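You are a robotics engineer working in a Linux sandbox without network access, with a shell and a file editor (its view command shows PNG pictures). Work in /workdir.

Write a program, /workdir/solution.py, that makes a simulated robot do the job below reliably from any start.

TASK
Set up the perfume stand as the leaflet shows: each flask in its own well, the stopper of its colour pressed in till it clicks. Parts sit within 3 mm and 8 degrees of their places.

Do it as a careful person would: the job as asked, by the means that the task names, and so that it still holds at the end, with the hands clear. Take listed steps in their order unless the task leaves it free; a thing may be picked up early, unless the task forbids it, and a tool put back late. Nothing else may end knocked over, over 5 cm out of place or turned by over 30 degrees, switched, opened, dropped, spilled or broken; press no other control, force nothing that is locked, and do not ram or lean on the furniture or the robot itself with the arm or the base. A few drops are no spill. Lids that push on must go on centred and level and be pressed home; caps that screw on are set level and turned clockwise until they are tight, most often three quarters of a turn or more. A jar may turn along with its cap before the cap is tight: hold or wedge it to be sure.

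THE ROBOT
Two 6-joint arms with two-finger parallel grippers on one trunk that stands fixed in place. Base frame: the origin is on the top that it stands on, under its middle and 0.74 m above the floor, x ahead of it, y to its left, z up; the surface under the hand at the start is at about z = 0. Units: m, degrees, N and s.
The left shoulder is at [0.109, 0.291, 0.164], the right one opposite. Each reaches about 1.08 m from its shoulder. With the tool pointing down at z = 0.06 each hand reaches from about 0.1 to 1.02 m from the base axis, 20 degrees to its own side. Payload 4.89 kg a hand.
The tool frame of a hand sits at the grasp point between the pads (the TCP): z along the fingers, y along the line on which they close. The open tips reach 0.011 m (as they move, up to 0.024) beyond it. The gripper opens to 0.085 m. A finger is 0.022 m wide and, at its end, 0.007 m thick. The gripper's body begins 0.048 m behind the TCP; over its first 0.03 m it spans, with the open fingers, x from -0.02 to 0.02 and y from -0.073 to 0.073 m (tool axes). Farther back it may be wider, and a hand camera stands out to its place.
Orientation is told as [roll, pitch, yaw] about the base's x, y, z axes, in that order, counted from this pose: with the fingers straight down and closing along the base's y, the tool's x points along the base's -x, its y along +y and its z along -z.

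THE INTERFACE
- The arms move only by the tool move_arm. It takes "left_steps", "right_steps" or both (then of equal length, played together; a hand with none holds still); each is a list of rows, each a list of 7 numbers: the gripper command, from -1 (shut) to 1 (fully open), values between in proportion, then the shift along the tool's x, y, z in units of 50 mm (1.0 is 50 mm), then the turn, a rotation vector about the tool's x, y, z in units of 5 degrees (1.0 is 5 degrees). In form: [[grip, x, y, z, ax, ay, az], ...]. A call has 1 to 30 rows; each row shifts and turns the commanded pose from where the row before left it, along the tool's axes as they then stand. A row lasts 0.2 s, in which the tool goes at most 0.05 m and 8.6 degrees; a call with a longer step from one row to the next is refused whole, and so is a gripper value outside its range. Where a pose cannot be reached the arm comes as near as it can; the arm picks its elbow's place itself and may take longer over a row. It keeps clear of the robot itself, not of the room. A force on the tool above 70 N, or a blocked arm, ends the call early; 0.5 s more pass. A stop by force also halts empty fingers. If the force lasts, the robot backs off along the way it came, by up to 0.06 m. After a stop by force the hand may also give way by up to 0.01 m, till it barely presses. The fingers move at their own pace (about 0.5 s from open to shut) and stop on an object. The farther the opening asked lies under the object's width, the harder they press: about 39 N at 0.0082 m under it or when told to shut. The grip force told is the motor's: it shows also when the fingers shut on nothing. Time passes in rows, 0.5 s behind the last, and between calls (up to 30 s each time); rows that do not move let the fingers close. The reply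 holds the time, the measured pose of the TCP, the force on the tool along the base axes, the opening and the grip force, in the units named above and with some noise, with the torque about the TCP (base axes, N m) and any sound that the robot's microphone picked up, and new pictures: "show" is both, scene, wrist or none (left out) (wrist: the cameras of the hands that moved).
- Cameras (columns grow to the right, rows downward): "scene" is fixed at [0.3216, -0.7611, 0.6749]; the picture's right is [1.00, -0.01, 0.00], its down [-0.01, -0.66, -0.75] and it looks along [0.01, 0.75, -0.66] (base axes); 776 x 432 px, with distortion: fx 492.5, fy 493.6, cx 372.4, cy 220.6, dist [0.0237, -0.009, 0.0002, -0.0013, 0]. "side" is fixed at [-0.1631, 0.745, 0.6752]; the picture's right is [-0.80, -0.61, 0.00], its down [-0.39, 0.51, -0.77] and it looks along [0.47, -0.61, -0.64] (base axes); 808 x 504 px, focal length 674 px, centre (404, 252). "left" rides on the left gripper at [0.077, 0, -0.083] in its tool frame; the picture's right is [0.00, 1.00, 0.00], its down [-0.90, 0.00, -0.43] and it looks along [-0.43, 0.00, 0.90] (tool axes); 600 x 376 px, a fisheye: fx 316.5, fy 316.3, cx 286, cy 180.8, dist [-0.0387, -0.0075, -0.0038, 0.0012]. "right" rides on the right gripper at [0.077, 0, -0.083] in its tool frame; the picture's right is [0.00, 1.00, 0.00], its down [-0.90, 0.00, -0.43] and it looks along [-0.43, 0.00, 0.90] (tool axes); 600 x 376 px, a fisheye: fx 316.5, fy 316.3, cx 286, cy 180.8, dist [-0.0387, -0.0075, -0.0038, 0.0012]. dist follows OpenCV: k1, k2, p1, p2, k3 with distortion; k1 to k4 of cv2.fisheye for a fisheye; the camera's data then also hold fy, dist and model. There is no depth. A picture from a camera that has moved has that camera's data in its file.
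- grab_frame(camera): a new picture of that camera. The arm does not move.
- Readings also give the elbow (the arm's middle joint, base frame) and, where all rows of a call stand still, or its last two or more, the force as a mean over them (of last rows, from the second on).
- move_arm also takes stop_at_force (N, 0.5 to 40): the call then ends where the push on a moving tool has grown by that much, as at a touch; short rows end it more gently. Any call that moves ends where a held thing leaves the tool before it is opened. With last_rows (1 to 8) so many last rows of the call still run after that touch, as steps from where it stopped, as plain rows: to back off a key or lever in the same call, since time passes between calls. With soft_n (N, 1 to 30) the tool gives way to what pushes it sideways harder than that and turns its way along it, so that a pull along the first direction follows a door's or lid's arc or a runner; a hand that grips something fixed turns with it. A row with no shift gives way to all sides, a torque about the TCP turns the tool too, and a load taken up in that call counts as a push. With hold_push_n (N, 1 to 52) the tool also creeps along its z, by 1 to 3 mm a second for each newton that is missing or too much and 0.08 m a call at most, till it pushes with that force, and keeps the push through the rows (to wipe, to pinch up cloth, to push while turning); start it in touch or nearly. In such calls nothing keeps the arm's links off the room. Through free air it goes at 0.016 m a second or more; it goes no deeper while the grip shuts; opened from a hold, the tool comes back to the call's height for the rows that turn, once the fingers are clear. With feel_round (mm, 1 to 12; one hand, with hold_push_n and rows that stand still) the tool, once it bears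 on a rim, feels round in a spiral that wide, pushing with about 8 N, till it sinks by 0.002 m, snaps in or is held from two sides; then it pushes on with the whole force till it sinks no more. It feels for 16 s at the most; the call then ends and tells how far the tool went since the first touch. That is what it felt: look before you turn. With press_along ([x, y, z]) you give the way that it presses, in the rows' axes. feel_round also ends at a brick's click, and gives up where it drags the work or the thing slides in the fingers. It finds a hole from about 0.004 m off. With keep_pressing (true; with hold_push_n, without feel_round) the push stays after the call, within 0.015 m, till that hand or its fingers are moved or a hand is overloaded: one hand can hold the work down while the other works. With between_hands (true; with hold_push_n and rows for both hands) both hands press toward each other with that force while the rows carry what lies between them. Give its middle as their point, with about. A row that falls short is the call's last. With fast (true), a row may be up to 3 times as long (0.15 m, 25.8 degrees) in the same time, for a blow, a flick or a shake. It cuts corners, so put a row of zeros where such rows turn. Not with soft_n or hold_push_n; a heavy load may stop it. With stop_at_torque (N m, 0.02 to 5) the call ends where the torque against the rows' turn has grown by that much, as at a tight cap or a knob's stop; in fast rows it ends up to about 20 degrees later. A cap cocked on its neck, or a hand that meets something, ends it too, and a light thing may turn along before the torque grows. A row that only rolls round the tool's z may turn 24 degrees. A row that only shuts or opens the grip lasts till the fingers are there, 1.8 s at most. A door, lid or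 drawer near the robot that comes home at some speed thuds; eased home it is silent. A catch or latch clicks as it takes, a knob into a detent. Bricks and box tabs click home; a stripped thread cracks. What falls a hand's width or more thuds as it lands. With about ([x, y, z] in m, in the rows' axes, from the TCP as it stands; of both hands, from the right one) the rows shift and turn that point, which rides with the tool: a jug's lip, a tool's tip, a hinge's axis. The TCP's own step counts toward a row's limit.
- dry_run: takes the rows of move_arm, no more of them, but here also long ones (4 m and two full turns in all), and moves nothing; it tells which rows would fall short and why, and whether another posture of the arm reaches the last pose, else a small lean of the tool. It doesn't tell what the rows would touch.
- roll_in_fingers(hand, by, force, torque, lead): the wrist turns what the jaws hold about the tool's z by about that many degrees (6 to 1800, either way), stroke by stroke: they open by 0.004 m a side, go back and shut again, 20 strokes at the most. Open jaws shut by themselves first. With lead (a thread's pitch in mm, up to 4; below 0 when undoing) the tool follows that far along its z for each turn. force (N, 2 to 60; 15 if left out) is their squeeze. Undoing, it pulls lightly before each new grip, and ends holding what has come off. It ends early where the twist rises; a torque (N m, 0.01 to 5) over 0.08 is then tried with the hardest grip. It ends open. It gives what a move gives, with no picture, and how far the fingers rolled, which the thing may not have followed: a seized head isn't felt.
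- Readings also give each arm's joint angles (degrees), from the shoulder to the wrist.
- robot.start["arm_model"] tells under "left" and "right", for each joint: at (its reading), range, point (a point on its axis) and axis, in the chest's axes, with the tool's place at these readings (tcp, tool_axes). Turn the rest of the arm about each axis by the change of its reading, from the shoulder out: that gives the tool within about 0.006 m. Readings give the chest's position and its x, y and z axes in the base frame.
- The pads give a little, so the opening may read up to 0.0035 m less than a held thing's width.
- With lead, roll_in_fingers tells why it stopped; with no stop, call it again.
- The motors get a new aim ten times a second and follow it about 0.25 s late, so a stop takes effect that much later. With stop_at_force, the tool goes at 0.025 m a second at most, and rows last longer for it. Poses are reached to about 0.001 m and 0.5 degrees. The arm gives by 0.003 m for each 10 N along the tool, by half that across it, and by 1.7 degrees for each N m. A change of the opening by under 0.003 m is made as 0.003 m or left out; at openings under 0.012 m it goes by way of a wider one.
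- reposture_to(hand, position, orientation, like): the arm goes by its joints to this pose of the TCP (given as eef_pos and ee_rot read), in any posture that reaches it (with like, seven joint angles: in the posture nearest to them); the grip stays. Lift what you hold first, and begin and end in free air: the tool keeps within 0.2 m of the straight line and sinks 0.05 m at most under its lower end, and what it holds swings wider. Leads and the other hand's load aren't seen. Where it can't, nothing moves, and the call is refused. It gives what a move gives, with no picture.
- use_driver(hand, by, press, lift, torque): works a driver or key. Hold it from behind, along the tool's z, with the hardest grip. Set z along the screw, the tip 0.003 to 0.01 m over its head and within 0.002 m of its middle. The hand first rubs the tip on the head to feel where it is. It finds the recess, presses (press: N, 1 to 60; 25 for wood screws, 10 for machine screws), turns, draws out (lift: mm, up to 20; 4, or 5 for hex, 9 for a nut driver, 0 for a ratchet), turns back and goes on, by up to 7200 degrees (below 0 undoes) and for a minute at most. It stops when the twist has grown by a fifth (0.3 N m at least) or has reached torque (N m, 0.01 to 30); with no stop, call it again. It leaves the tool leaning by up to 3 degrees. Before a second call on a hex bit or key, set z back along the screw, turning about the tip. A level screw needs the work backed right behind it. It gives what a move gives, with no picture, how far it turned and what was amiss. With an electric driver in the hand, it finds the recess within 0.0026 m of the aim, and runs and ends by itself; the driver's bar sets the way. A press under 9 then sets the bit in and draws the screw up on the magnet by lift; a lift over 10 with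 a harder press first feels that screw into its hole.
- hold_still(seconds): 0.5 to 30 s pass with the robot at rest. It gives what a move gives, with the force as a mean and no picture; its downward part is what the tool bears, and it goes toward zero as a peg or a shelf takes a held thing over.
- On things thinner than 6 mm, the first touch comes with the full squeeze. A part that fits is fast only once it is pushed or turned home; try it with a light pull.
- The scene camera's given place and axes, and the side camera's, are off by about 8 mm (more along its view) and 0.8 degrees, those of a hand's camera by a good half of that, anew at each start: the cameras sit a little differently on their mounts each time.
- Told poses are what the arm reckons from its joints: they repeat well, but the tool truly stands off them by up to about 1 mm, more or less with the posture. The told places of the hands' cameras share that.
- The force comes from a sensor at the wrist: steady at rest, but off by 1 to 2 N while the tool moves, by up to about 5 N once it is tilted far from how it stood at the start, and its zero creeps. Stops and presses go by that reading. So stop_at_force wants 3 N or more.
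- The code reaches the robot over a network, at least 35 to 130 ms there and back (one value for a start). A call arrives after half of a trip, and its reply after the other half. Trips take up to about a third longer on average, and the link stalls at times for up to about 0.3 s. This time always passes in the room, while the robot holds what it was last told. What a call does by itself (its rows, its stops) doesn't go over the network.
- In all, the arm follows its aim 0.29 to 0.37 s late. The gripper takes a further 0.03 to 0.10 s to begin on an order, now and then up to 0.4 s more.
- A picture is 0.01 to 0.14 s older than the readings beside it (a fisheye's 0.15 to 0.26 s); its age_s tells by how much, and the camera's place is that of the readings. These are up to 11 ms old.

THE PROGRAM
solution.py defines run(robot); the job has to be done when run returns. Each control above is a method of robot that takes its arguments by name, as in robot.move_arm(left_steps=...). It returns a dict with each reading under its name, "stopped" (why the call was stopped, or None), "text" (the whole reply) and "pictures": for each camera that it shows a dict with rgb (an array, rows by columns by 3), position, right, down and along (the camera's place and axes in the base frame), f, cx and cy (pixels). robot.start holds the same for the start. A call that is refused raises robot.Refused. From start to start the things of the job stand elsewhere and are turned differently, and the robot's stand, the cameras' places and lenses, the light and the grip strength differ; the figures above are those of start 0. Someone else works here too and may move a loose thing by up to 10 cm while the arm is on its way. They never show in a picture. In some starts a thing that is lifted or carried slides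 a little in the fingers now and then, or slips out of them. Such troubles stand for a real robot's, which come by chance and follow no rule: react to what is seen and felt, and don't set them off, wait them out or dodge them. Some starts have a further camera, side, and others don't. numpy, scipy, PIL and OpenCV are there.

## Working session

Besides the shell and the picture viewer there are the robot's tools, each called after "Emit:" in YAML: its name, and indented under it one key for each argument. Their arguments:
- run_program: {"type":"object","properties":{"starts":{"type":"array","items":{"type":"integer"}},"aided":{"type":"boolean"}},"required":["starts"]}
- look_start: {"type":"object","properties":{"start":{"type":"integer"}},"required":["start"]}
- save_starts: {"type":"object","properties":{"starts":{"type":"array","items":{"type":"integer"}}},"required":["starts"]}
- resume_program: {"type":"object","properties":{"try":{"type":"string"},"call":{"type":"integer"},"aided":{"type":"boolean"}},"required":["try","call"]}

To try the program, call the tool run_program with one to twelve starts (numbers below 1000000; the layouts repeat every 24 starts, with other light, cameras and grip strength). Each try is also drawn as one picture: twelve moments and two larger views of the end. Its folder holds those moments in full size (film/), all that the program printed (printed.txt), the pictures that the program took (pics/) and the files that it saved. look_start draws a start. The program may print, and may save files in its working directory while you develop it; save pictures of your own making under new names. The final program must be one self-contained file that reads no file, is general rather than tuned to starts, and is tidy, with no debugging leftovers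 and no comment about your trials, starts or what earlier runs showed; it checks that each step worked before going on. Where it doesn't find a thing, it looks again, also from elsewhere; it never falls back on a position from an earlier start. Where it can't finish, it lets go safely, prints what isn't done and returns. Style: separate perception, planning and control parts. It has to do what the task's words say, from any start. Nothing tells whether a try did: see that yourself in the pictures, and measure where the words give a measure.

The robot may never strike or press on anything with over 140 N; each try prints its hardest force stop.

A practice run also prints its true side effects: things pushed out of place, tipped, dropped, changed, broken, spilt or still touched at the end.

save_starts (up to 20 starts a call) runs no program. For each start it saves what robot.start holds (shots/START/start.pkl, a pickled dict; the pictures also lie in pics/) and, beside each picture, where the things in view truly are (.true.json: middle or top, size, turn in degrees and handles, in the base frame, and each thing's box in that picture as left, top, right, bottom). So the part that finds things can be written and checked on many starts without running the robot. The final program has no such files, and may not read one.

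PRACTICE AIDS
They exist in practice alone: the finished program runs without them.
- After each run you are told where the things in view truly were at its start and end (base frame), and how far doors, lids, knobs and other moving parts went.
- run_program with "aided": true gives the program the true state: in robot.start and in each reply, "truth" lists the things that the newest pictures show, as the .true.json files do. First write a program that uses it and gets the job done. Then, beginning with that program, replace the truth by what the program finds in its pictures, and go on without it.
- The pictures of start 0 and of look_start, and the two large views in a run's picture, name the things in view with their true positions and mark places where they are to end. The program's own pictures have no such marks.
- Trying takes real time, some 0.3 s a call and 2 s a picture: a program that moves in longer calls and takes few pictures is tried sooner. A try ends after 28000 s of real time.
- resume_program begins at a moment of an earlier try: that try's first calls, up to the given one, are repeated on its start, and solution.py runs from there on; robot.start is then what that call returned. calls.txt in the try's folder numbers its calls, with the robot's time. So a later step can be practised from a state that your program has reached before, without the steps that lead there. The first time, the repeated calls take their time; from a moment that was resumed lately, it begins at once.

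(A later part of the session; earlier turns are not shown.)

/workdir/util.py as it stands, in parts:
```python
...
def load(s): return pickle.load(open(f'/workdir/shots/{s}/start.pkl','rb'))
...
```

```bash
cd /workdir; python3 -c "
import pickle,glob,numpy as np
o=pickle.load(open(glob.glob('runs/008*/**/dry.pkl',recursive=True)[0],'rb'))
c=np.array([x[2] for x in o]); f=np.array([not x[4].startswith('every') for x in o])
for lo in np.arange(-.025,.02,.005): m=(c>=lo)&(c<lo+.005); print(round(lo,3),m.sum(),f[m].sum())
for x in o:
    if x[2]>-0.003 and not x[4].startswith('every'): print(x[0][:3,3].round(3),x[0][:3,2].round(2),np.degrees(x[1]).round(),round(x[2],4),x[3],x[4][28:130])
"
```

```text
-0.025 47 36
-0.02 35 21
-0.015 48 31
-0.01 32 15
-0.005 42 11
0.0 57 13
0.005 53 10
0.01 68 8
0.015 116 4
[ 0.06  -0.322  0.207] [ 0.67 -0.3  -0.68] [ 99. -42. 140.  69. 128. -47.] 0.003 16  row 16 (row 16: the arm would meet the robot's body; short by 0.011 m and 8.0 degrees; no clear postu
[ 0.05  -0.233  0.113] [ 0.  0. -1.] [  47.  -58.  153.   95.   90. -136.] 0.0011 18  row 18 (row 18: the arm would meet the robot's body; short by 0.01 m and 5.0 degrees; no clear postur
[ 0.236 -0.498  0.19 ] [ 0.  0. -1.] [-68. -56. 142.  85.  90. -43.] 0.0076 16  row 15, 16 (row 15: the arm would meet the robot's body; short by 0.028 m and 0.0 degrees; no clear p
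[0.077 0.315 0.209] [-0.03 -0.01 -1.  ] [  78.   34.   65.   99.   89. -117.] 0.0019 19  row 19 (row 19: the arm would meet the other arm; short by 0.01 m and 3.0 degrees; no clear posture r
[0.275 0.427 0.035] [ 0.32 -0.2  -0.92] [ 73.  73.  20.  87. 112. -74.] 0.008 16  row 15, 16 (row 15: the arm would meet the robot's body; short by 0.005 m and 1.0 degrees; no clear p
[0.173 0.388 0.07 ] [-0.88  0.15 -0.44] [  58.   62.   46.   71.   34. -133.] 0.005 20  row 20 (row 20: the arm would meet the robot's body; short by 0.011 m and 2.0 degrees; no clear postu
[ 0.145 -0.224  0.121] [-0.84  0.26 -0.47] [ -0.  -7. 139.  71.  75.   8.] 0.014 9  row 9 (row 9: the arm would meet the robot's body; short by 0.01 m and 3.0 degrees; no clear posture 
[ 0.123 -0.218  0.106] [-0.93  0.21 -0.3 ] [  3.   4. 139.  72.  75.   5.] 0.0152 10  row 10 (row 10: the arm would meet the robot's body; short by 0.009 m and 3.0 degrees; no clear postu
[0.31  0.332 0.097] [ 0.54 -0.49 -0.68] [ 73.  66.  29.  70. 131. -55.] 0.009 18  row 18 (row 18: the arm would meet the robot's body; short by 0.044 m and 9.0 degrees; no clear postu
[ 0.038 -0.194  0.115] [-0.09  0.18 -0.98] [ 43. -59. 154.  98.  79. -75.] 0.0012 12  row 12 (row 12: the arm would meet the robot's body; short by 0.014 m and 5.0 degrees; no clear postu
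[ 0.149 -0.491  0.117] [-0.46  0.2  -0.86] [-66. -40. 148.  85. 110. -38.] -0.0023 16  row 16 (row 16: the arm would meet the robot's body; short by 0.014 m and 2.0 degrees; no clear postu
[ 0.129 -0.494  0.128] [-0.79  0.29 -0.54] [-56. -15. 142.  76. 119. 159.] -0.0023 17  row 17 (row 17: the arm would meet the robot's body; short by 0.019 m and 9.0 degrees; no clear postu
[ 0.264 -0.384  0.195] [-0.03  0.44 -0.9 ] [-56. -46. 137.  68.  77.  28.] 0.0024 11  row 11 (row 11: the arm would meet the robot's body; short by 0.012 m and 7.0 degrees; no clear postu
[ 0.327 -0.348  0.167] [ 0.32  0.58 -0.75] [ -61.  -51.  147.   71.   56. -130.] 0.001 11  row 11 (row 11: the arm would meet the robot's body; short by 0.004 m and 2.0 degrees; no clear postu
[0.34  0.429 0.233] [ 0.89  0.35 -0.29] [  75.   58.   59.  180.  141. -159.] 0.0111 18  row 18 (row 18: the arm would meet the robot's body; short by 0.026 m and 6.0 degrees; no clear postu
[ 0.149 -0.458  0.089] [-0.69  0.27 -0.68] [-51. -19. 148.  85. 111. -21.] 0.0036 15  row 15 (row 15: the arm would meet the robot's body; short by 0.019 m and 4.0 degrees; no clear postu
[0.277 0.486 0.091] [ 0.42  0.16 -0.89] [  74.   64.   36.  117.  111. -130.] 0.0128 16  row 16 (row 16: the arm would meet the robot's body; short by 0.049 m and 10.0 degrees; no clear post
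[0.42  0.399 0.23 ] [ 0.93 -0.11 -0.35] [  72.   62.   41.  131.  157. -120.] 0.0093 20  row 20 (row 20: the arm would meet the robot's body; short by 0.023 m and 5.0 degrees; no clear postu
[0.171 0.186 0.088] [ 0.6   0.12 -0.79] [  80.   28.  109.  153.  125. -116.] -0.0006 20  row 20 (row 20: the arm would meet the robot's body; short by 0.009 m and 3.0 degrees; no clear postu
[0.213 0.451 0.109] [ 0.  0. -1.] [  71.   64.   26.   90.   90. -123.] 0.0199 15  row 15 (row 15: the arm would meet the robot's body; short by 0.02 m and 4.0 degrees; no clear postur
[0.155 0.153 0.104] [ 0.67 -0.08 -0.74] [ 83.  26. 105. 131. 132.  91.] -0.0007 13  row 13 (row 13: the arm would meet the robot's body; short by 0.009 m and 1.0 degrees; no clear postu
[ 0.129 -0.245  0.209] [-0.23  0.05 -0.97] [ 11. -52. 136.  72.  84.  24.] 0.0151 7  row 7 (row 7: the arm would meet the robot's body; short by 0.008 m and 1.0 degrees; no clear posture
[0.344 0.237 0.083] [ 0.84 -0.34 -0.42] [ 73.  49.  78. 115. 155. -77.] 0.0037 20  row 20 (row 20: the arm would meet the other arm; short by 0.026 m and 2.0 degrees; no clear posture 
[0.267 0.433 0.179] [ 0.38 -0.04 -0.93] [ 74.  61.  26.  90. 112.  80.] 0.0174 19  row 19 (row 19: the arm would meet the robot's body; short by 0.028 m and 1.0 degrees; no clear postu
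[0.119 0.168 0.069] [ 0.69 -0.4  -0.61] [ 88.  40.  85.  93. 135. -49.] 0.0004 16  row 16 (row 16: the arm would meet the other arm; short by 0.027 m and 7.0 degrees; no clear posture 
[ 0.041 -0.161  0.074] [ 0.86 -0.36 -0.37] [104.  16. 130.  90. 138. 154.] -0.0002 16  row 10 (row 10: the arm would meet the robot's body; short by 0.017 m and 4.0 degrees; another postur
[0.432 0.284 0.056] [ 0.9  -0.23 -0.37] [  69.   61.   70.  148.  157. -109.] 0.0091 20  row 20 (row 20: the arm would meet the robot's body; short by 0.022 m and 6.0 degrees; no clear postu
[0.372 0.302 0.158] [ 0.9  -0.18 -0.4 ] [ 73.  50.  71. 134. 156.  76.] 0.0117 15  row 15 (row 15: the arm would meet the robot's body; short by 0.019 m and 3.0 degrees; no clear postu
[0.31  0.42  0.198] [ 0.86  0.21 -0.47] [  77.   55.   60.  155.  142. -137.] 0.0112 17  row 17 (row 17: the arm would meet the robot's body; short by 0.018 m and 4.0 degrees; no clear postu
[0.206 0.447 0.069] [ 0.  0. -1.] [  72.   63.   33.   96.   90. -112.] 0.0052 16  row 16 (row 16: the arm would meet the robot's body; short by 0.022 m and 4.0 degrees; no clear postu
[0.328 0.3   0.069] [ 0.9  -0.03 -0.43] [ 75.  55.  80. 159. 152.  63.] -0.0024 16  row 16 (row 16: the arm would meet the other arm; short by 0.01 m and 1.0 degrees; no clear posture r
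[0.024 0.25  0.247] [-0.42 -0.61 -0.67] [76. 57. 21. 32. 75. 14.] 0.0124 16  row 16 (row 16: the arm would meet the robot's body; short by 0.022 m and 2.0 degrees; no clear postu
[ 0.153 -0.222  0.13 ] [-0.87  0.31 -0.38] [ -2.  -3. 137.  68.  74.   7.] 0.0117 10  row 10 (row 10: the arm would meet the robot's body; short by 0.01 m and 3.0 degrees; no clear postur
[ 0.268 -0.452  0.065] [-0.08  0.25 -0.97] [-55. -33. 153. 106.  86.  17.] -0.002 13  row 13 (row 13: the arm would meet the robot's body; short by 0.003 m and 1.0 degrees; no clear postu
[0.372 0.545 0.194] [ 0.68  0.39 -0.62] [  72.   74.   17.  134.  122. -151.] 0.0146 17  row 17 (row 17: the arm would meet the robot's body; short by 0.05 m and 11.0 degrees; no clear postu
[0.297 0.243 0.229] [ 0.63 -0.7  -0.33] [ 75.  65.  18.  25. 142. 153.] 0.0033 15  row 15 (row 15: the arm would meet the robot's body; short by 0.044 m and 8.0 degrees; no clear postu
[0.073 0.287 0.162] [ 0.  0. -1.] [ 78.  31.  77. 108.  90. 157.] 0.0012 17  row 17 (row 17: the arm would meet the other arm; short by 0.006 m and 1.0 degrees; no clear posture 
[ 0.109 -0.185  0.183] [-0.8   0.35 -0.48] [  4. -21. 138.  58.  66.  14.] 0.0069 9  row 9 (row 9: the arm would meet the robot's body; short by 0.006 m and 2.0 degrees; no clear posture
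[ 0.344 -0.533  0.221] [ 0.49 -0.15 -0.86] [-72. -59. 147. 107.  65. 128.] 0.0033 17  row 15, 16, 17 (row 15: the arm would meet the robot's body; short by 0.016 m and 9.0 degrees; no cle
[ 0.169 -0.401  0.193] [-0.38 -0.29 -0.88] [-13. -47. 139.  73. 112. -47.] 0.0056 10  row 10 (row 10: the arm would meet the robot's body; short by 0.009 m and 2.0 degrees; no clear postu
[ 0.115 -0.242  0.202] [-0.32  0.02 -0.95] [  14.  -48.  136.   70.   84. -162.] 0.0092 18  row 18 (row 18: the arm would meet the robot's body; short by 0.014 m and 10.0 degrees; no clear post
[ 0.245 -0.401  0.204] [ 0.  0. -1.] [-40. -58. 140.  82.  90.  94.] 0.0015 14  row 14 (row 14: the arm would meet the robot's body; short by 0.006 m and 3.0 degrees; no clear postu
```

```bash
cd /workdir && ls -la . src exp runs shots | head -120 && cat src/a_head.py
```

```text
.:
total 64
drwxr-xr-x  9 agent agent  4096 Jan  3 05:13 .
drwxr-xr-x 22 root  root   4096 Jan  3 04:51 ..
drwxr-xr-x  2 agent agent  4096 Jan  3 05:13 exp
drwxr-xr-x  2 agent agent  4096 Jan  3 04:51 pics
drwxr-xr-x  8 agent agent  4096 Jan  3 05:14 runs
drwxr-xr-x 26 agent agent  4096 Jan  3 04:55 shots
-rw-r--r--  1 agent agent 23940 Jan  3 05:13 solution.py
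drwxr-xr-x  2 agent agent  4096 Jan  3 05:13 src
drwxr-xr-x  3 agent agent  4096 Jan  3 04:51 start0
-rw-r--r--  1 agent agent  1379 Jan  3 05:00 util.py
drwxr-xr-x  2 agent agent  4096 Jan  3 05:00 v

exp:
total 36
drwxr-xr-x 2 agent agent 4096 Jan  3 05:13 .
drwxr-xr-x 9 agent agent 4096 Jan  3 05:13 ..
-rw-r--r-- 1 agent agent 2406 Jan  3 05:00 ba.py
-rw-r--r-- 1 agent agent 1851 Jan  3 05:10 base.py
-rw-r--r-- 1 agent agent 1454 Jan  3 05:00 cam.py
-rw-r--r-- 1 agent agent  176 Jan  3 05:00 corr5left.npy
-rw-r--r-- 1 agent agent 1198 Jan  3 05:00 m2.py
-rw-r--r-- 1 agent agent 1506 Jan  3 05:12 m3.py
-rw-r--r-- 1 agent agent 1606 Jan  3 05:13 t_dry.py

runs:
total 32
drwxr-xr-x 8 agent agent 4096 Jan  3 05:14 .
drwxr-xr-x 9 agent agent 4096 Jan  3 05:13 ..
drwxr-xr-x 4 agent agent 4096 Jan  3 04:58 003_start5
drwxr-xr-x 4 agent agent 4096 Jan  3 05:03 004_start5
drwxr-xr-x 4 agent agent 4096 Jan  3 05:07 005_start5
drwxr-xr-x 4 agent agent 4096 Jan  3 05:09 006_start5
drwxr-xr-x 4 agent agent 4096 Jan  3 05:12 007_start5
drwxr-xr-x 4 agent agent 4096 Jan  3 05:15 008_start14

shots:
total 104
drwxr-xr-x 26 agent agent 4096 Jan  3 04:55 .
drwxr-xr-x  9 agent agent 4096 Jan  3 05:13 ..
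drwxr-xr-x  3 agent agent 4096 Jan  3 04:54 0
drwxr-xr-x  3 agent agent 4096 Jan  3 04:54 1
drwxr-xr-x  3 agent agent 4096 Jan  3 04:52 10
drwxr-xr-x  3 agent agent 4096 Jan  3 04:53 11
drwxr-xr-x  3 agent agent 4096 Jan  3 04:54 12
drwxr-xr-x  3 agent agent 4096 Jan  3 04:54 13
drwxr-xr-x  3 agent agent 4096 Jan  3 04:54 14
drwxr-xr-x  3 agent agent 4096 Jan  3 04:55 15
drwxr-xr-x  3 agent agent 4096 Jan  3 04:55 16
drwxr-xr-x  3 agent agent 4096 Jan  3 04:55 17
drwxr-xr-x  3 agent agent 4096 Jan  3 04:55 18
drwxr-xr-x  3 agent agent 4096 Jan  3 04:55 19
drwxr-xr-x  3 agent agent 4096 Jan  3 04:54 2
drwxr-xr-x  3 agent agent 4096 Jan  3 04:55 20
drwxr-xr-x  3 agent agent 4096 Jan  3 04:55 21
drwxr-xr-x  3 agent agent 4096 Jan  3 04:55 22
drwxr-xr-x  3 agent agent 4096 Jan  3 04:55 23
drwxr-xr-x  3 agent agent 4096 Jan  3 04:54 3
drwxr-xr-x  3 agent agent 4096 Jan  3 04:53 4
drwxr-xr-x  3 agent agent 4096 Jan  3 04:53 5
drwxr-xr-x  3 agent agent 4096 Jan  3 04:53 6
drwxr-xr-x  3 agent agent 4096 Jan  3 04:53 7
drwxr-xr-x  3 agent agent 4096 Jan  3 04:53 8
drwxr-xr-x  3 agent agent 4096 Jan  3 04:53 9

src:
total 36
drwxr-xr-x 2 agent agent  4096 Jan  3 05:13 .
drwxr-xr-x 9 agent agent  4096 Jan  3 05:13 ..
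-rw-r--r-- 1 agent agent  4326 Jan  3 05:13 a_head.py
-rw-r--r-- 1 agent agent 14168 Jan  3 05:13 c_kin.py
-rw-r--r-- 1 agent agent  3840 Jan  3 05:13 e_ctl.py
"""Sets up the perfume stand: every flask into its well, then every stopper pressed into its flask.

The file has five parts: the sizes of the things, perception (hand-camera pictures to poses),
planning (kinematics, clearances, grasps, routes), control (one arm's guarded moves) and the job.
Poses are 4 x 4 matrices in the base frame; lengths are in metres and angles in radians.
"""
import itertools
from dataclasses import dataclass, field

import cv2
import numpy as np
from scipy import ndimage, optimize
from scipy.sparse import csgraph
from scipy.spatial.transform import Rotation

# ======================================================================================
# THE THINGS AND SOME GEOMETRY
# ======================================================================================

MM = 0.001
DEG = np.pi / 180
UP = np.array([0.0, 0.0, 1.0])
HANDS = ("left", "right")
COLOURS = ("red", "orange", "green", "blue")

# Stand: origin under its middle, x along the row of wells, a colour bar before each well.
STAND_SIZE = np.array([290, 95, 36]) * MM
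STAND_TOP = STAND_SIZE[2]
WELL_X = dict(zip(COLOURS, np.array([-105, -35, 35, 105]) * MM))
WELL_Y, WELL_FLOOR = 8 * MM, 19 * MM
BAR_Y, BAR_HALF = -33 * MM, np.array([20, 4.5]) * MM

RACK_SIZE = np.array([190, 60, 40]) * MM

# Leaflet: origin at the middle of its lower edge, leaning back toward its +y.
LEAFLET_WIDTH, LEAFLET_LENGTH, LEAFLET_DEPTH, LEAFLET_SLOPE = 0.42, 0.305, 0.193, 60 * DEG

# Flask: origin under its foot, z up through the neck.
FLASK_HEIGHT, BODY_HEIGHT, BAND_HEIGHT = 70 * MM, 44 * MM, 39 * MM
NECK_RADIUS, MOUTH_RADIUS, NECK_MIDDLE = 9.2 * MM, 6.5 * MM, 61.5 * MM
BODY_HALF = dict(zip(COLOURS, np.array([[18, 18], [16.5, 16.5], [17, 19.6], [22, 11.5]]) * MM))
SYMMETRY = {"red": 12, "orange": 4, "green": 6, "blue": 2}

# Stopper: origin in the middle of its head's barrel, z from the wand toward the head's point.
HEAD_RADIUS, HEAD_POINT, COLLAR_DROP, WAND_DROP = 9.5 * MM, 19.5 * MM, 14.5 * MM, 46.5 * MM


def pose(position=(0, 0, 0), rotation=None):
    matrix = np.eye(4)
    matrix[:3, 3] = position
    if rotation is not None:
        matrix[:3, :3] = rotation
    return matrix


def turn(axis, angle):
    return Rotation.from_euler(axis, angle).as_matrix()


def flat_pose(x, y, yaw, z=0.0):
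    c, s = np.cos(yaw), np.sin(yaw)
    return pose((x, y, z), [[c, -s, 0], [s, c, 0], [0, 0, 1]])


def yaw_of(matrix):
    return np.arctan2(matrix[1, 0], matrix[0, 0])


def shifted(matrix, shift):
    moved = np.array(matrix)
    moved[..., :3, 3] += shift
    return moved


def apply(matrix, points):
    """Points (P, 3) carried by one pose or by a stack of poses."""
    return np.asarray(points) @ np.swapaxes(matrix[..., :3, :3], -1, -2) + matrix[..., None, :3, 3]


def unit(vector):
    return vector / (np.linalg.norm(vector, axis=-1, keepdims=True) + 1e-12)


def wrap(angle):
    return (angle + np.pi) % (2 * np.pi) - np.pi


def step_between(start, end):
    """Shift and rotation vector from one pose to another, in the axes of the first."""
    step = np.linalg.inv(start) @ end
    return step[:3, 3], Rotation.from_matrix(step[:3, :3]).as_rotvec()


def gap_between(start, end):
    return tuple(np.linalg.norm(part) for part in step_between(start, end))


def line_between(start, end, stride, twist=7 * DEG):
    """Poses on the straight way to `end`, without `start`."""
    shift, spin = step_between(start, end)
    count = max(1, int(np.ceil(max(np.linalg.norm(shift) / stride, np.linalg.norm(spin) / twist))))
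    return np.array([start @ pose(shift * share, Rotation.from_rotvec(spin * share).as_matrix())
                     for share in np.arange(1, count + 1) / count])


class Setback(Exception):
    """A step did not work; the job looks again and tries anew."""


@dataclass
class Scene:
    """What is known of the table. Parts are keyed by (kind, colour)."""
    stand: np.ndarray = None
    rack: np.ndarray = None
    leaflet: np.ndarray = None
    pots: list = field(default_factory=list)
    parts: dict = field(default_factory=dict)

    def home(self, part):
        """The pose in which a part belongs."""
        kind, colour = part
        height = WELL_FLOOR + (FLASK_HEIGHT + COLLAR_DROP if kind == "stopper" else 0)
        return self.stand @ pose((WELL_X[colour], WELL_Y, height))
```

```bash
cd /workdir && cat src/c_kin.py src/e_ctl.py
```

```text
# ======================================================================================
# PLANNING
# ======================================================================================

# The right arm; the left one is its mirror image, with the same joint readings.
SHOULDER = np.array([0.06, -0.42, 0.164])
UPPER_ARM, FOREARM, WRIST_LINK, TOOL_LINK = 0.425, 0.392, 0.1, 0.242
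UPPER_OFFSET, FOREARM_OFFSET, WRIST_OFFSET = 0.138, 0.007, 0.134
JOINT_LOW = np.array([-75, -60, 16, -55, 22, -166]) * DEG
JOINT_HIGH = np.array([110, 100, 156, 235, 158, 166]) * DEG
PARKED = np.array([70, -5, 40, 35, 90, 0]) * DEG
MIRROR = np.diag([1.0, -1.0, 1.0, 1.0])
LINK_RADII = np.array([0.072, 0.068, 0.058, 0.062, 0.045, 0.048, 0.048, 0.046])
LINK_BALLS = ((1, [1.0]), (2, [0.3, 0.6, 1.0]), (3, [0.5]), (4, np.linspace(0, 0.9, 8)),
              (5, [0, 0.35, 0.7]), (6, [0, 0.5]), (7, [0, 0.45]))

FINGER_TIP, FINGER_HALF_WIDTH = 23.5 * MM, 11 * MM
CAMERA_AT = np.array([0.077, 0.0, -0.083])
TOOL_DOWN = np.diag([-1.0, 1.0, -1.0])
FRONT_WALL_X, SIDE_WALL_Y = 0.75, 0.68
ARM_MARGIN = 8 * MM


def arm_chain(hand, joints):
    """Tool poses (N, 4, 4) and the points (N, 9, 3) between which the links lie."""
    pan, lift, elbow, wrist, bend, roll = np.atleast_2d(joints).T[..., None]
    out = np.hstack([np.cos(pan), np.sin(pan), 0 * pan])
    side = np.cross(UP, out)
    pitch = lift + elbow - wrist
    link = np.cos(pitch) * out - np.sin(pitch) * UP
    z = np.cos(bend) * side - np.sin(bend) * (np.sin(pitch) * out + np.cos(pitch) * UP)
    x = -np.cos(roll) * link - np.sin(roll) * np.cross(z, link)
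    shoulder = SHOULDER + 0 * out
    knee = shoulder + UPPER_ARM * (np.sin(lift) * out + np.cos(lift) * UP)
    cuff = knee + FOREARM * (np.sin(lift + elbow) * out + np.cos(lift + elbow) * UP)
    centre = cuff + WRIST_OFFSET * side + WRIST_LINK * link
    points = np.stack([shoulder - 0.14 * UP, shoulder, shoulder + UPPER_OFFSET * side,
                       knee + UPPER_OFFSET * side, knee + FOREARM_OFFSET * side,
                       cuff + FOREARM_OFFSET * side, cuff + WRIST_OFFSET * side,
                       centre, centre + 0.13 * z], axis=1)
    tools = np.tile(np.eye(4), (len(z), 1, 1))
    tools[:, :3] = np.stack([x, np.cross(z, x), z, centre + TOOL_LINK * z], axis=-1)
    if hand == "left":
        return MIRROR @ tools @ MIRROR, points * [1, -1, 1]
    return tools, points


def arm_joints(hand, tools):
    """Joint angles (N, 6) of the elbow-up posture for tool poses; NaN where out of reach."""
    tools = np.reshape(tools, (-1, 4, 4))
    if hand == "left":
        tools = MIRROR @ tools @ MIRROR
    x, z = tools[:, :3, 0], tools[:, :3, 2]
    centre = tools[:, :3, 3] - TOOL_LINK * z - SHOULDER
    with np.errstate(invalid="ignore"):
        radius = np.hypot(centre[:, 0], centre[:, 1])
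        pan = wrap(np.arctan2(centre[:, 1], centre[:, 0]) - np.arcsin(WRIST_OFFSET / radius))
        out = np.stack([np.cos(pan), np.sin(pan), 0 * pan], axis=1)
        bend = np.arccos(np.sum(z * np.cross(UP, out), axis=1))
        pitch = np.arctan2(-np.sum(z * out, axis=1), -z[:, 2])
        link = np.cos(pitch)[:, None] * out - np.sin(pitch)[:, None] * UP
        cuff = centre - WRIST_LINK * link
        ahead, above = np.sum(cuff * out, axis=1), cuff[:, 2]
        elbow = np.arccos((ahead**2 + above**2 - UPPER_ARM**2 - FOREARM**2)
                          / (2 * UPPER_ARM * FOREARM))
    lift = np.arctan2(ahead, above) - np.arctan2(FOREARM * np.sin(elbow),
                                                 UPPER_ARM + FOREARM * np.cos(elbow))
    roll = np.arctan2(-np.sum(x * np.cross(z, link), axis=1), -np.sum(x * link, axis=1))
    return np.stack([pan, lift, elbow, lift + elbow - pitch, bend, roll], axis=1)


def joint_slack(joints):
    """How far (radians) postures keep from the joints' ends and the shoulder's singularity."""
    _, lift, elbow, wrist, _, _ = joints.T
    ahead = (UPPER_ARM * np.sin(lift) + FOREARM * np.sin(lift + elbow)
             + WRIST_LINK * np.cos(lift + elbow - wrist))
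    slack = np.minimum(joints - JOINT_LOW, JOINT_HIGH - joints).min(axis=1)
    return np.nan_to_num(np.minimum(slack, 4 * (ahead - 0.09)), nan=-1.0)


def hand_balls(opening):
    """Balls (x, y, z, radius) in the tool frame that cover the gripper and its camera."""
    half = opening / 2 / MM
    balls = [(0, 0, -76, 28), (0, 0, -116, 43), (0, 0, -150, 44), (-35, 0, -99, 29),
             (81, 0, -95, 26), (52, 0, -112, 15)]
    for side in (-1, 1):
        balls += [(x, side * (half + 3.3), z, 3.6) for x in (-7.6, 0, 7.6) for z in (20, 13)]
        balls += [(x, side * (half + 6.3), z, 7) for x in (-4.5, 4.5) for z in (10, 1, -8)]
        balls += [(x, side * (half + y), -27, 12) for x in (-8, 8) for y in (8, 22)]
        balls += [(0, side * (0.6 * half + 26), -50, 21), (0, side * (0.2 * half + 45), -70, 22)]
    return np.array(balls) * MM


def part_balls(part):
    """Balls in a part's own frame that cover it while it is carried."""
    kind, colour = part
    if kind == "stopper":
        return np.array([(0, 0, z, r) for z, r in ((9, 10), (-4, 11), (-20, 7), (-32, 4),
                                                   (-43, 4))]) * MM
    x, y = BODY_HALF[colour] - 7 * MM
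    body = [(i * x, j * y, z * MM, 10 * MM) for i in (-1, 1) for j in (-1, 1) for z in (9, 23, 37)]
    return np.array(body + [(0, 0, 60 * MM, 12 * MM)])


def block(frame, half=(0, 0, 0), rounding=0.0):
    """An obstacle: a box about a frame's origin, grown all round by `rounding`."""
    return frame, np.array(half, float), rounding


def rod(start, end, radius):
    start, end = np.array(start, float), np.array(end, float)
    axes = np.linalg.svd((end - start)[None])[2].T
    return block(pose((start + end) / 2, axes), (np.linalg.norm(end - start) / 2, 0, 0), radius)


def part_blocks(part, at):
    def along(low, high, radius):
        return rod(*apply(at, [(0, 0, low * MM), (0, 0, high * MM)]), radius * MM)

    kind, colour = part
    if kind == "stopper":
        return [along(-7, 10, 9.5), along(-25, -15, 5), along(-45, -25, 2)]
    half = np.append(BODY_HALF[colour], BODY_HEIGHT / 2) - 4 * MM
    return [block(at @ pose(UP * BODY_HEIGHT / 2), half, 5 * MM), along(45, 63, 10.5)]


def scene_blocks(scene, without=()):
    """The things on the table; where one is not found yet, all the room that it may take up."""
    blocks = [rod((x, y, 0.04), (x, y, 0.06), 0.06) for x, y in scene.pots]
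    if scene.leaflet is None:
        blocks.append(block(pose((0.62, 0, 0)), (0.12, 0.5, 0.27)))
    else:
        sheet = (scene.leaflet @ pose(rotation=turn("x", LEAFLET_SLOPE))
                 @ pose((0, LEAFLET_LENGTH / 2, 0)))
        blocks.append(block(sheet, (LEAFLET_WIDTH / 2, LEAFLET_LENGTH / 2, 0), 4 * MM))
        blocks.append(block(scene.leaflet @ pose((0, 0.7 * LEAFLET_DEPTH, 0)),
                            (LEAFLET_WIDTH / 2, 0.3 * LEAFLET_DEPTH, 0.13)))
    if scene.stand is None:
        blocks.append(block(pose((0.45, 0, 0)), (0.25, 0.6, 0.07)))
    for name, size in (("stand", STAND_SIZE), ("rack", RACK_SIZE)):
        if getattr(scene, name) is not None and name not in without:
            blocks.append(block(getattr(scene, name), size * [0.5, 0.5, 1]))
    for part, at in scene.parts.items():
        if part not in without:
            blocks += part_blocks(part, at)
    return blocks


def robot_blocks(hand, tool):
    """The post between the arms, and one arm as it stands."""
    points = arm_chain(hand, arm_joints(hand, tool))[1][0]
    links = [rod(a, b, r) for a, b, r in zip(points, points[1:], LINK_RADII)]
    gripper = block(tool @ pose((0.022, 0, -0.06)), (0.07, 0.06, 0.07), 0.02)
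    post = [block(pose((-0.008, 0, 0.088)), (0.08, 0.024, 0.01), 0.005),
            block(pose(), (0.03, 0.03, 0.04), 0.022), rod((0, 0, 0.1), (-0.26, 0, 1.0), 0.025)]
    return links + [gripper] + post


def block_gaps(blocks, centres, radii):
    """For each ball (N, B), its distance from the nearest block."""
    flat = centres.reshape(-1, 3).astype(np.float32).T.copy()
    nearest = np.full(flat.shape[1], np.inf, np.float32)
    for frame, half, rounding in blocks:
        frame = frame.astype(np.float32)
        local = np.abs(frame[:3, :3].T @ (flat - frame[:3, 3:])) - half[:, None].astype(np.float32)
        np.maximum(local, 0, out=local)
        np.minimum(nearest, np.sqrt((local * local).sum(axis=0)) - rounding, out=nearest)
    return nearest.reshape(centres.shape[:-1]) - radii


class Space:
    """The room that one arm has, with its fingers at some opening and perhaps a part in them."""

    def __init__(self, hand, other_tool, things, opening, load=None):
        self.hand, self.things = hand, things
        self.robot = robot_blocks(HANDS[hand == "left"], other_tool)
        self.balls = hand_balls(opening)
        if load is not None:
            part, in_hand = load
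            balls = part_balls(part)
            self.balls = np.vstack([self.balls, np.c_[apply(in_hand, balls[:, :3]), balls[:, 3]]])

    def clearance(self, joints):
        """The least distance from anything, for each posture; below 0 where it is not allowed."""
        joints = np.atleast_2d(joints)
        slack = joint_slack(joints)
        result = np.where(slack < 0, 0.1 * slack, 1.0)
        near = slack > -10 * DEG
        if near.any():
            result[near] = np.minimum(result[near], self._gaps(joints[near]))
        return result

    def clearance_at(self, tools):
        return self.clearance(arm_joints(self.hand, tools)).reshape(np.shape(tools)[:-2])

    def _gaps(self, joints):
        tools, points = arm_chain(self.hand, joints)
        links = np.concatenate([[link] * len(shares) for link, shares in LINK_BALLS])
        shares = np.concatenate([shares for _, shares in LINK_BALLS])[:, None]
        centres = np.concatenate([points[:, links] * (1 - shares) + points[:, links + 1] * shares,
                                  apply(tools, self.balls[:, :3])], axis=1)
        radii = np.concatenate([LINK_RADII[links], self.balls[:, 3]])
        links = np.concatenate([links, [8] * len(self.balls)])
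        bulky = radii > 14 * MM
        radii = radii + ARM_MARGIN * bulky
        gaps = np.minimum(block_gaps(self.things, centres, radii),
                          block_gaps(self.robot, centres, radii + ARM_MARGIN * ~bulky))
        table = centres[..., 2] - radii + np.where(radii < 8 * MM, 10 * MM, 0)
        walls = np.minimum(FRONT_WALL_X - centres[..., 0], SIDE_WALL_Y - centres[..., 1]) - radii
        least = np.minimum(gaps, np.minimum(table, walls)).min(axis=1)
        for link, first in ((0, 5), (1, 6), (2, 6), (4, 8)):
            chosen = links >= first
            start, span = points[:, link, None], points[:, link + 1, None] - points[:, link, None]
            offset = centres[:, chosen] - start
            share = np.clip((offset * span).sum(-1) / (span * span).sum(-1), 0, 1)[..., None]
            apart = np.linalg.norm(offset - share * span, axis=-1) - radii[chosen]
            least = np.minimum(least, apart.min(axis=1) - LINK_RADII[link])
        return least

    def route(self, start, goal, rng, level=False):
        """Tool poses along a clear way between two poses. `level` keeps the tool's lean."""
        ends = arm_joints(self.hand, [start, goal])
        if not np.isfinite(ends).all():
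            raise Setback("a pose is out of reach")
        for margin in (15 * MM, 6 * MM, 1 * MM):
            for count in (0, 40):
                nodes = np.vstack([ends, self._waypoints(start, goal, count, margin, rng, level)])
                path = self._shortest(nodes, margin)
                if path:
                    return arm_chain(self.hand, np.vstack(path))[0]
        raise Setback("no clear way for the arm")

    def _waypoints(self, start, goal, count, margin, rng, level):
        tools = [shifted(end, UP * rise) for end in (start, goal) for rise in (0.04, 0.1, 0.2)]
        for _ in range(count):
            end = (start, goal)[rng.integers(2)]
            place = (start + rng.random() * (goal - start))[:3, 3] + rng.normal(0, 0.1, 3)
            place[2] = max(place[2], rng.uniform(0.15, 0.4))
            lean = end[:3, :3] if level or rng.random() < 0.5 else TOOL_DOWN
            tools.append(pose(place, turn("z", rng.normal(0, 1.0)) @ lean))
        joints = arm_joints(self.hand, tools)
        return joints[self.clearance(joints) > margin]

    def _sweep(self, first, last):
        """Postures from one to another, so close that each is well within one row's step."""
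        probes = arm_chain(self.hand, np.linspace(first, last, 9))[0]
        steps = np.array([gap_between(a, b) for a, b in zip(probes, probes[1:])])
        count = int(np.ceil(8 * np.max(steps / [15 * MM, 3.5 * DEG]))) + 2
        return np.linspace(first, last, count)

    def _shortest(self, nodes, margin):
        """Shortest way from node 0 to node 1; legs are checked only once they are wanted."""
        ends = arm_chain(self.hand, nodes[:2])[0][:, :3, 3]
        end_gaps = self.clearance(nodes[:2]) - 0.5 * MM
        weights = np.array([1.5, 1.5, 1.0, 0.6, 0.6, 0.3])
        cost = np.linalg.norm((nodes[:, None] - nodes) * weights, axis=-1) + 0.05
        legs = {}
        for _ in range(150):
            before = csgraph.dijkstra(cost, indices=1, return_predecessors=True)[1]
            if before[0] < 0:
                return None
            path = [0]
            while path[-1] != 1:
                path.append(before[path[-1]])
            for a, b in zip(path, path[1:]):
                if (a, b) in legs:
                    continue
                sweep = self._sweep(nodes[a], nodes[b])
                places = arm_chain(self.hand, sweep)[0][:, None, :3, 3]
                eased = (end_gaps + 0.1 * np.linalg.norm(places - ends, axis=-1)).min(axis=1)
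                if (self.clearance(sweep) < np.minimum(margin, eased)).any():
                    cost[a, b] = cost[b, a] = 0
                    break
                legs[a, b] = sweep[1:]
            else:
                return [legs[leg] for leg in zip(path, path[1:])]
        return None


# ======================================================================================
# CONTROL
# ======================================================================================

FULL_OPENING = 85 * MM
ROW_SHIFT, ROW_TURN, ROWS_PER_CALL = 50 * MM, 5 * DEG, 30


class Arm:
    """One arm: keeps its commanded pose, sends rows and reads what comes back."""

    def __init__(self, robot, hand):
        self.robot, self.hand = robot, hand
        self.reply = robot.start
        self.aim = self.tool
        self.opening = self.width

    @property
    def tool(self):
        angles = Rotation.from_euler("xyz", self.reply[f"{self.hand}_ee_rot"], degrees=True)
        return pose(self.reply[f"{self.hand}_eef_pos"], angles.as_matrix() @ TOOL_DOWN)

    @property
    def force(self):
        return np.array(self.reply[f"{self.hand}_force"])

    @property
    def width(self):
        return self.reply[f"{self.hand}_grip_width"]

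    @property
    def heard(self):
        return str(self.reply.get("heard") or "")

    def send(self, tools, **options):
        """One call through the given poses. Tells why it was stopped, or None."""
        grip = float(np.clip(2 * self.opening / FULL_OPENING - 1, -1, 1))
        rows, last = [], self.aim
        for tool in tools:
            shift, spin = step_between(last, tool)
            rows.append([grip] + np.r_[shift / ROW_SHIFT, spin / ROW_TURN].tolist())
            last = tool
        self.reply = self.robot.move_arm(**{f"{self.hand}_steps": rows}, **options)
        self.aim = self.tool if self.reply["stopped"] else last
        return self.reply["stopped"]

    def follow(self, tools, stride=45 * MM):
        """Along closely spaced poses through free air, easing in and out."""
        kept = [self.aim]
        for index, (tool, ahead) in enumerate(zip(tools, tools[1:])):
            distance, angle = gap_between(kept[-1], ahead)
            if distance > stride or angle > 8 * DEG or index in (0, len(tools) - 2):
                kept.append(tool)
        kept = kept[1:] + [tools[-1]]
        for first in range(0, len(kept), ROWS_PER_CALL):
            stopped = self.send(kept[first:first + ROWS_PER_CALL])
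            if stopped:
                raise Setback(f"the {self.hand} arm {stopped}")
            distance, angle = gap_between(self.tool, self.aim)
            if distance > 6 * MM or angle > 3 * DEG:
                self.aim = self.tool
                raise Setback(f"the {self.hand} arm fell short")

    def line(self, goal, stride=20 * MM):
        self.follow(line_between(self.aim, goal, stride / 2, 3.5 * DEG), stride)

    def feel(self, goal, force=5.0, stride=4 * MM):
        """Straight and slowly toward a pose. True if a touch ended the move."""
        tools = line_between(self.aim, goal, stride)
        return any(self.send(tools[first:first + ROWS_PER_CALL], stop_at_force=force)
                   for first in range(0, len(tools), ROWS_PER_CALL))

    def settle(self, goal):
        """Onto a nearby pose in free air, taking out what the tool stands off its aim."""
        self.line(goal)
        distance, angle = gap_between(self.tool, goal)
        if distance > 0.6 * MM or angle > 0.4 * DEG:
            self.aim = self.tool
            self.send([goal, goal])

    def grip(self, opening):
        """Sets the fingers and waits till they are at rest."""
        self.opening = opening
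        for _ in range(3):
            before = self.width
            self.send([self.aim])
            if abs(self.width - opening) < 2 * MM or abs(self.width - before) < 0.5 * MM:
                break

    def picture(self):
        """A picture from the hand, once the arm has been still for longer than its age."""
        self.send([self.aim])
        return self.robot.grab_frame(camera=self.hand)["pictures"][self.hand]
```

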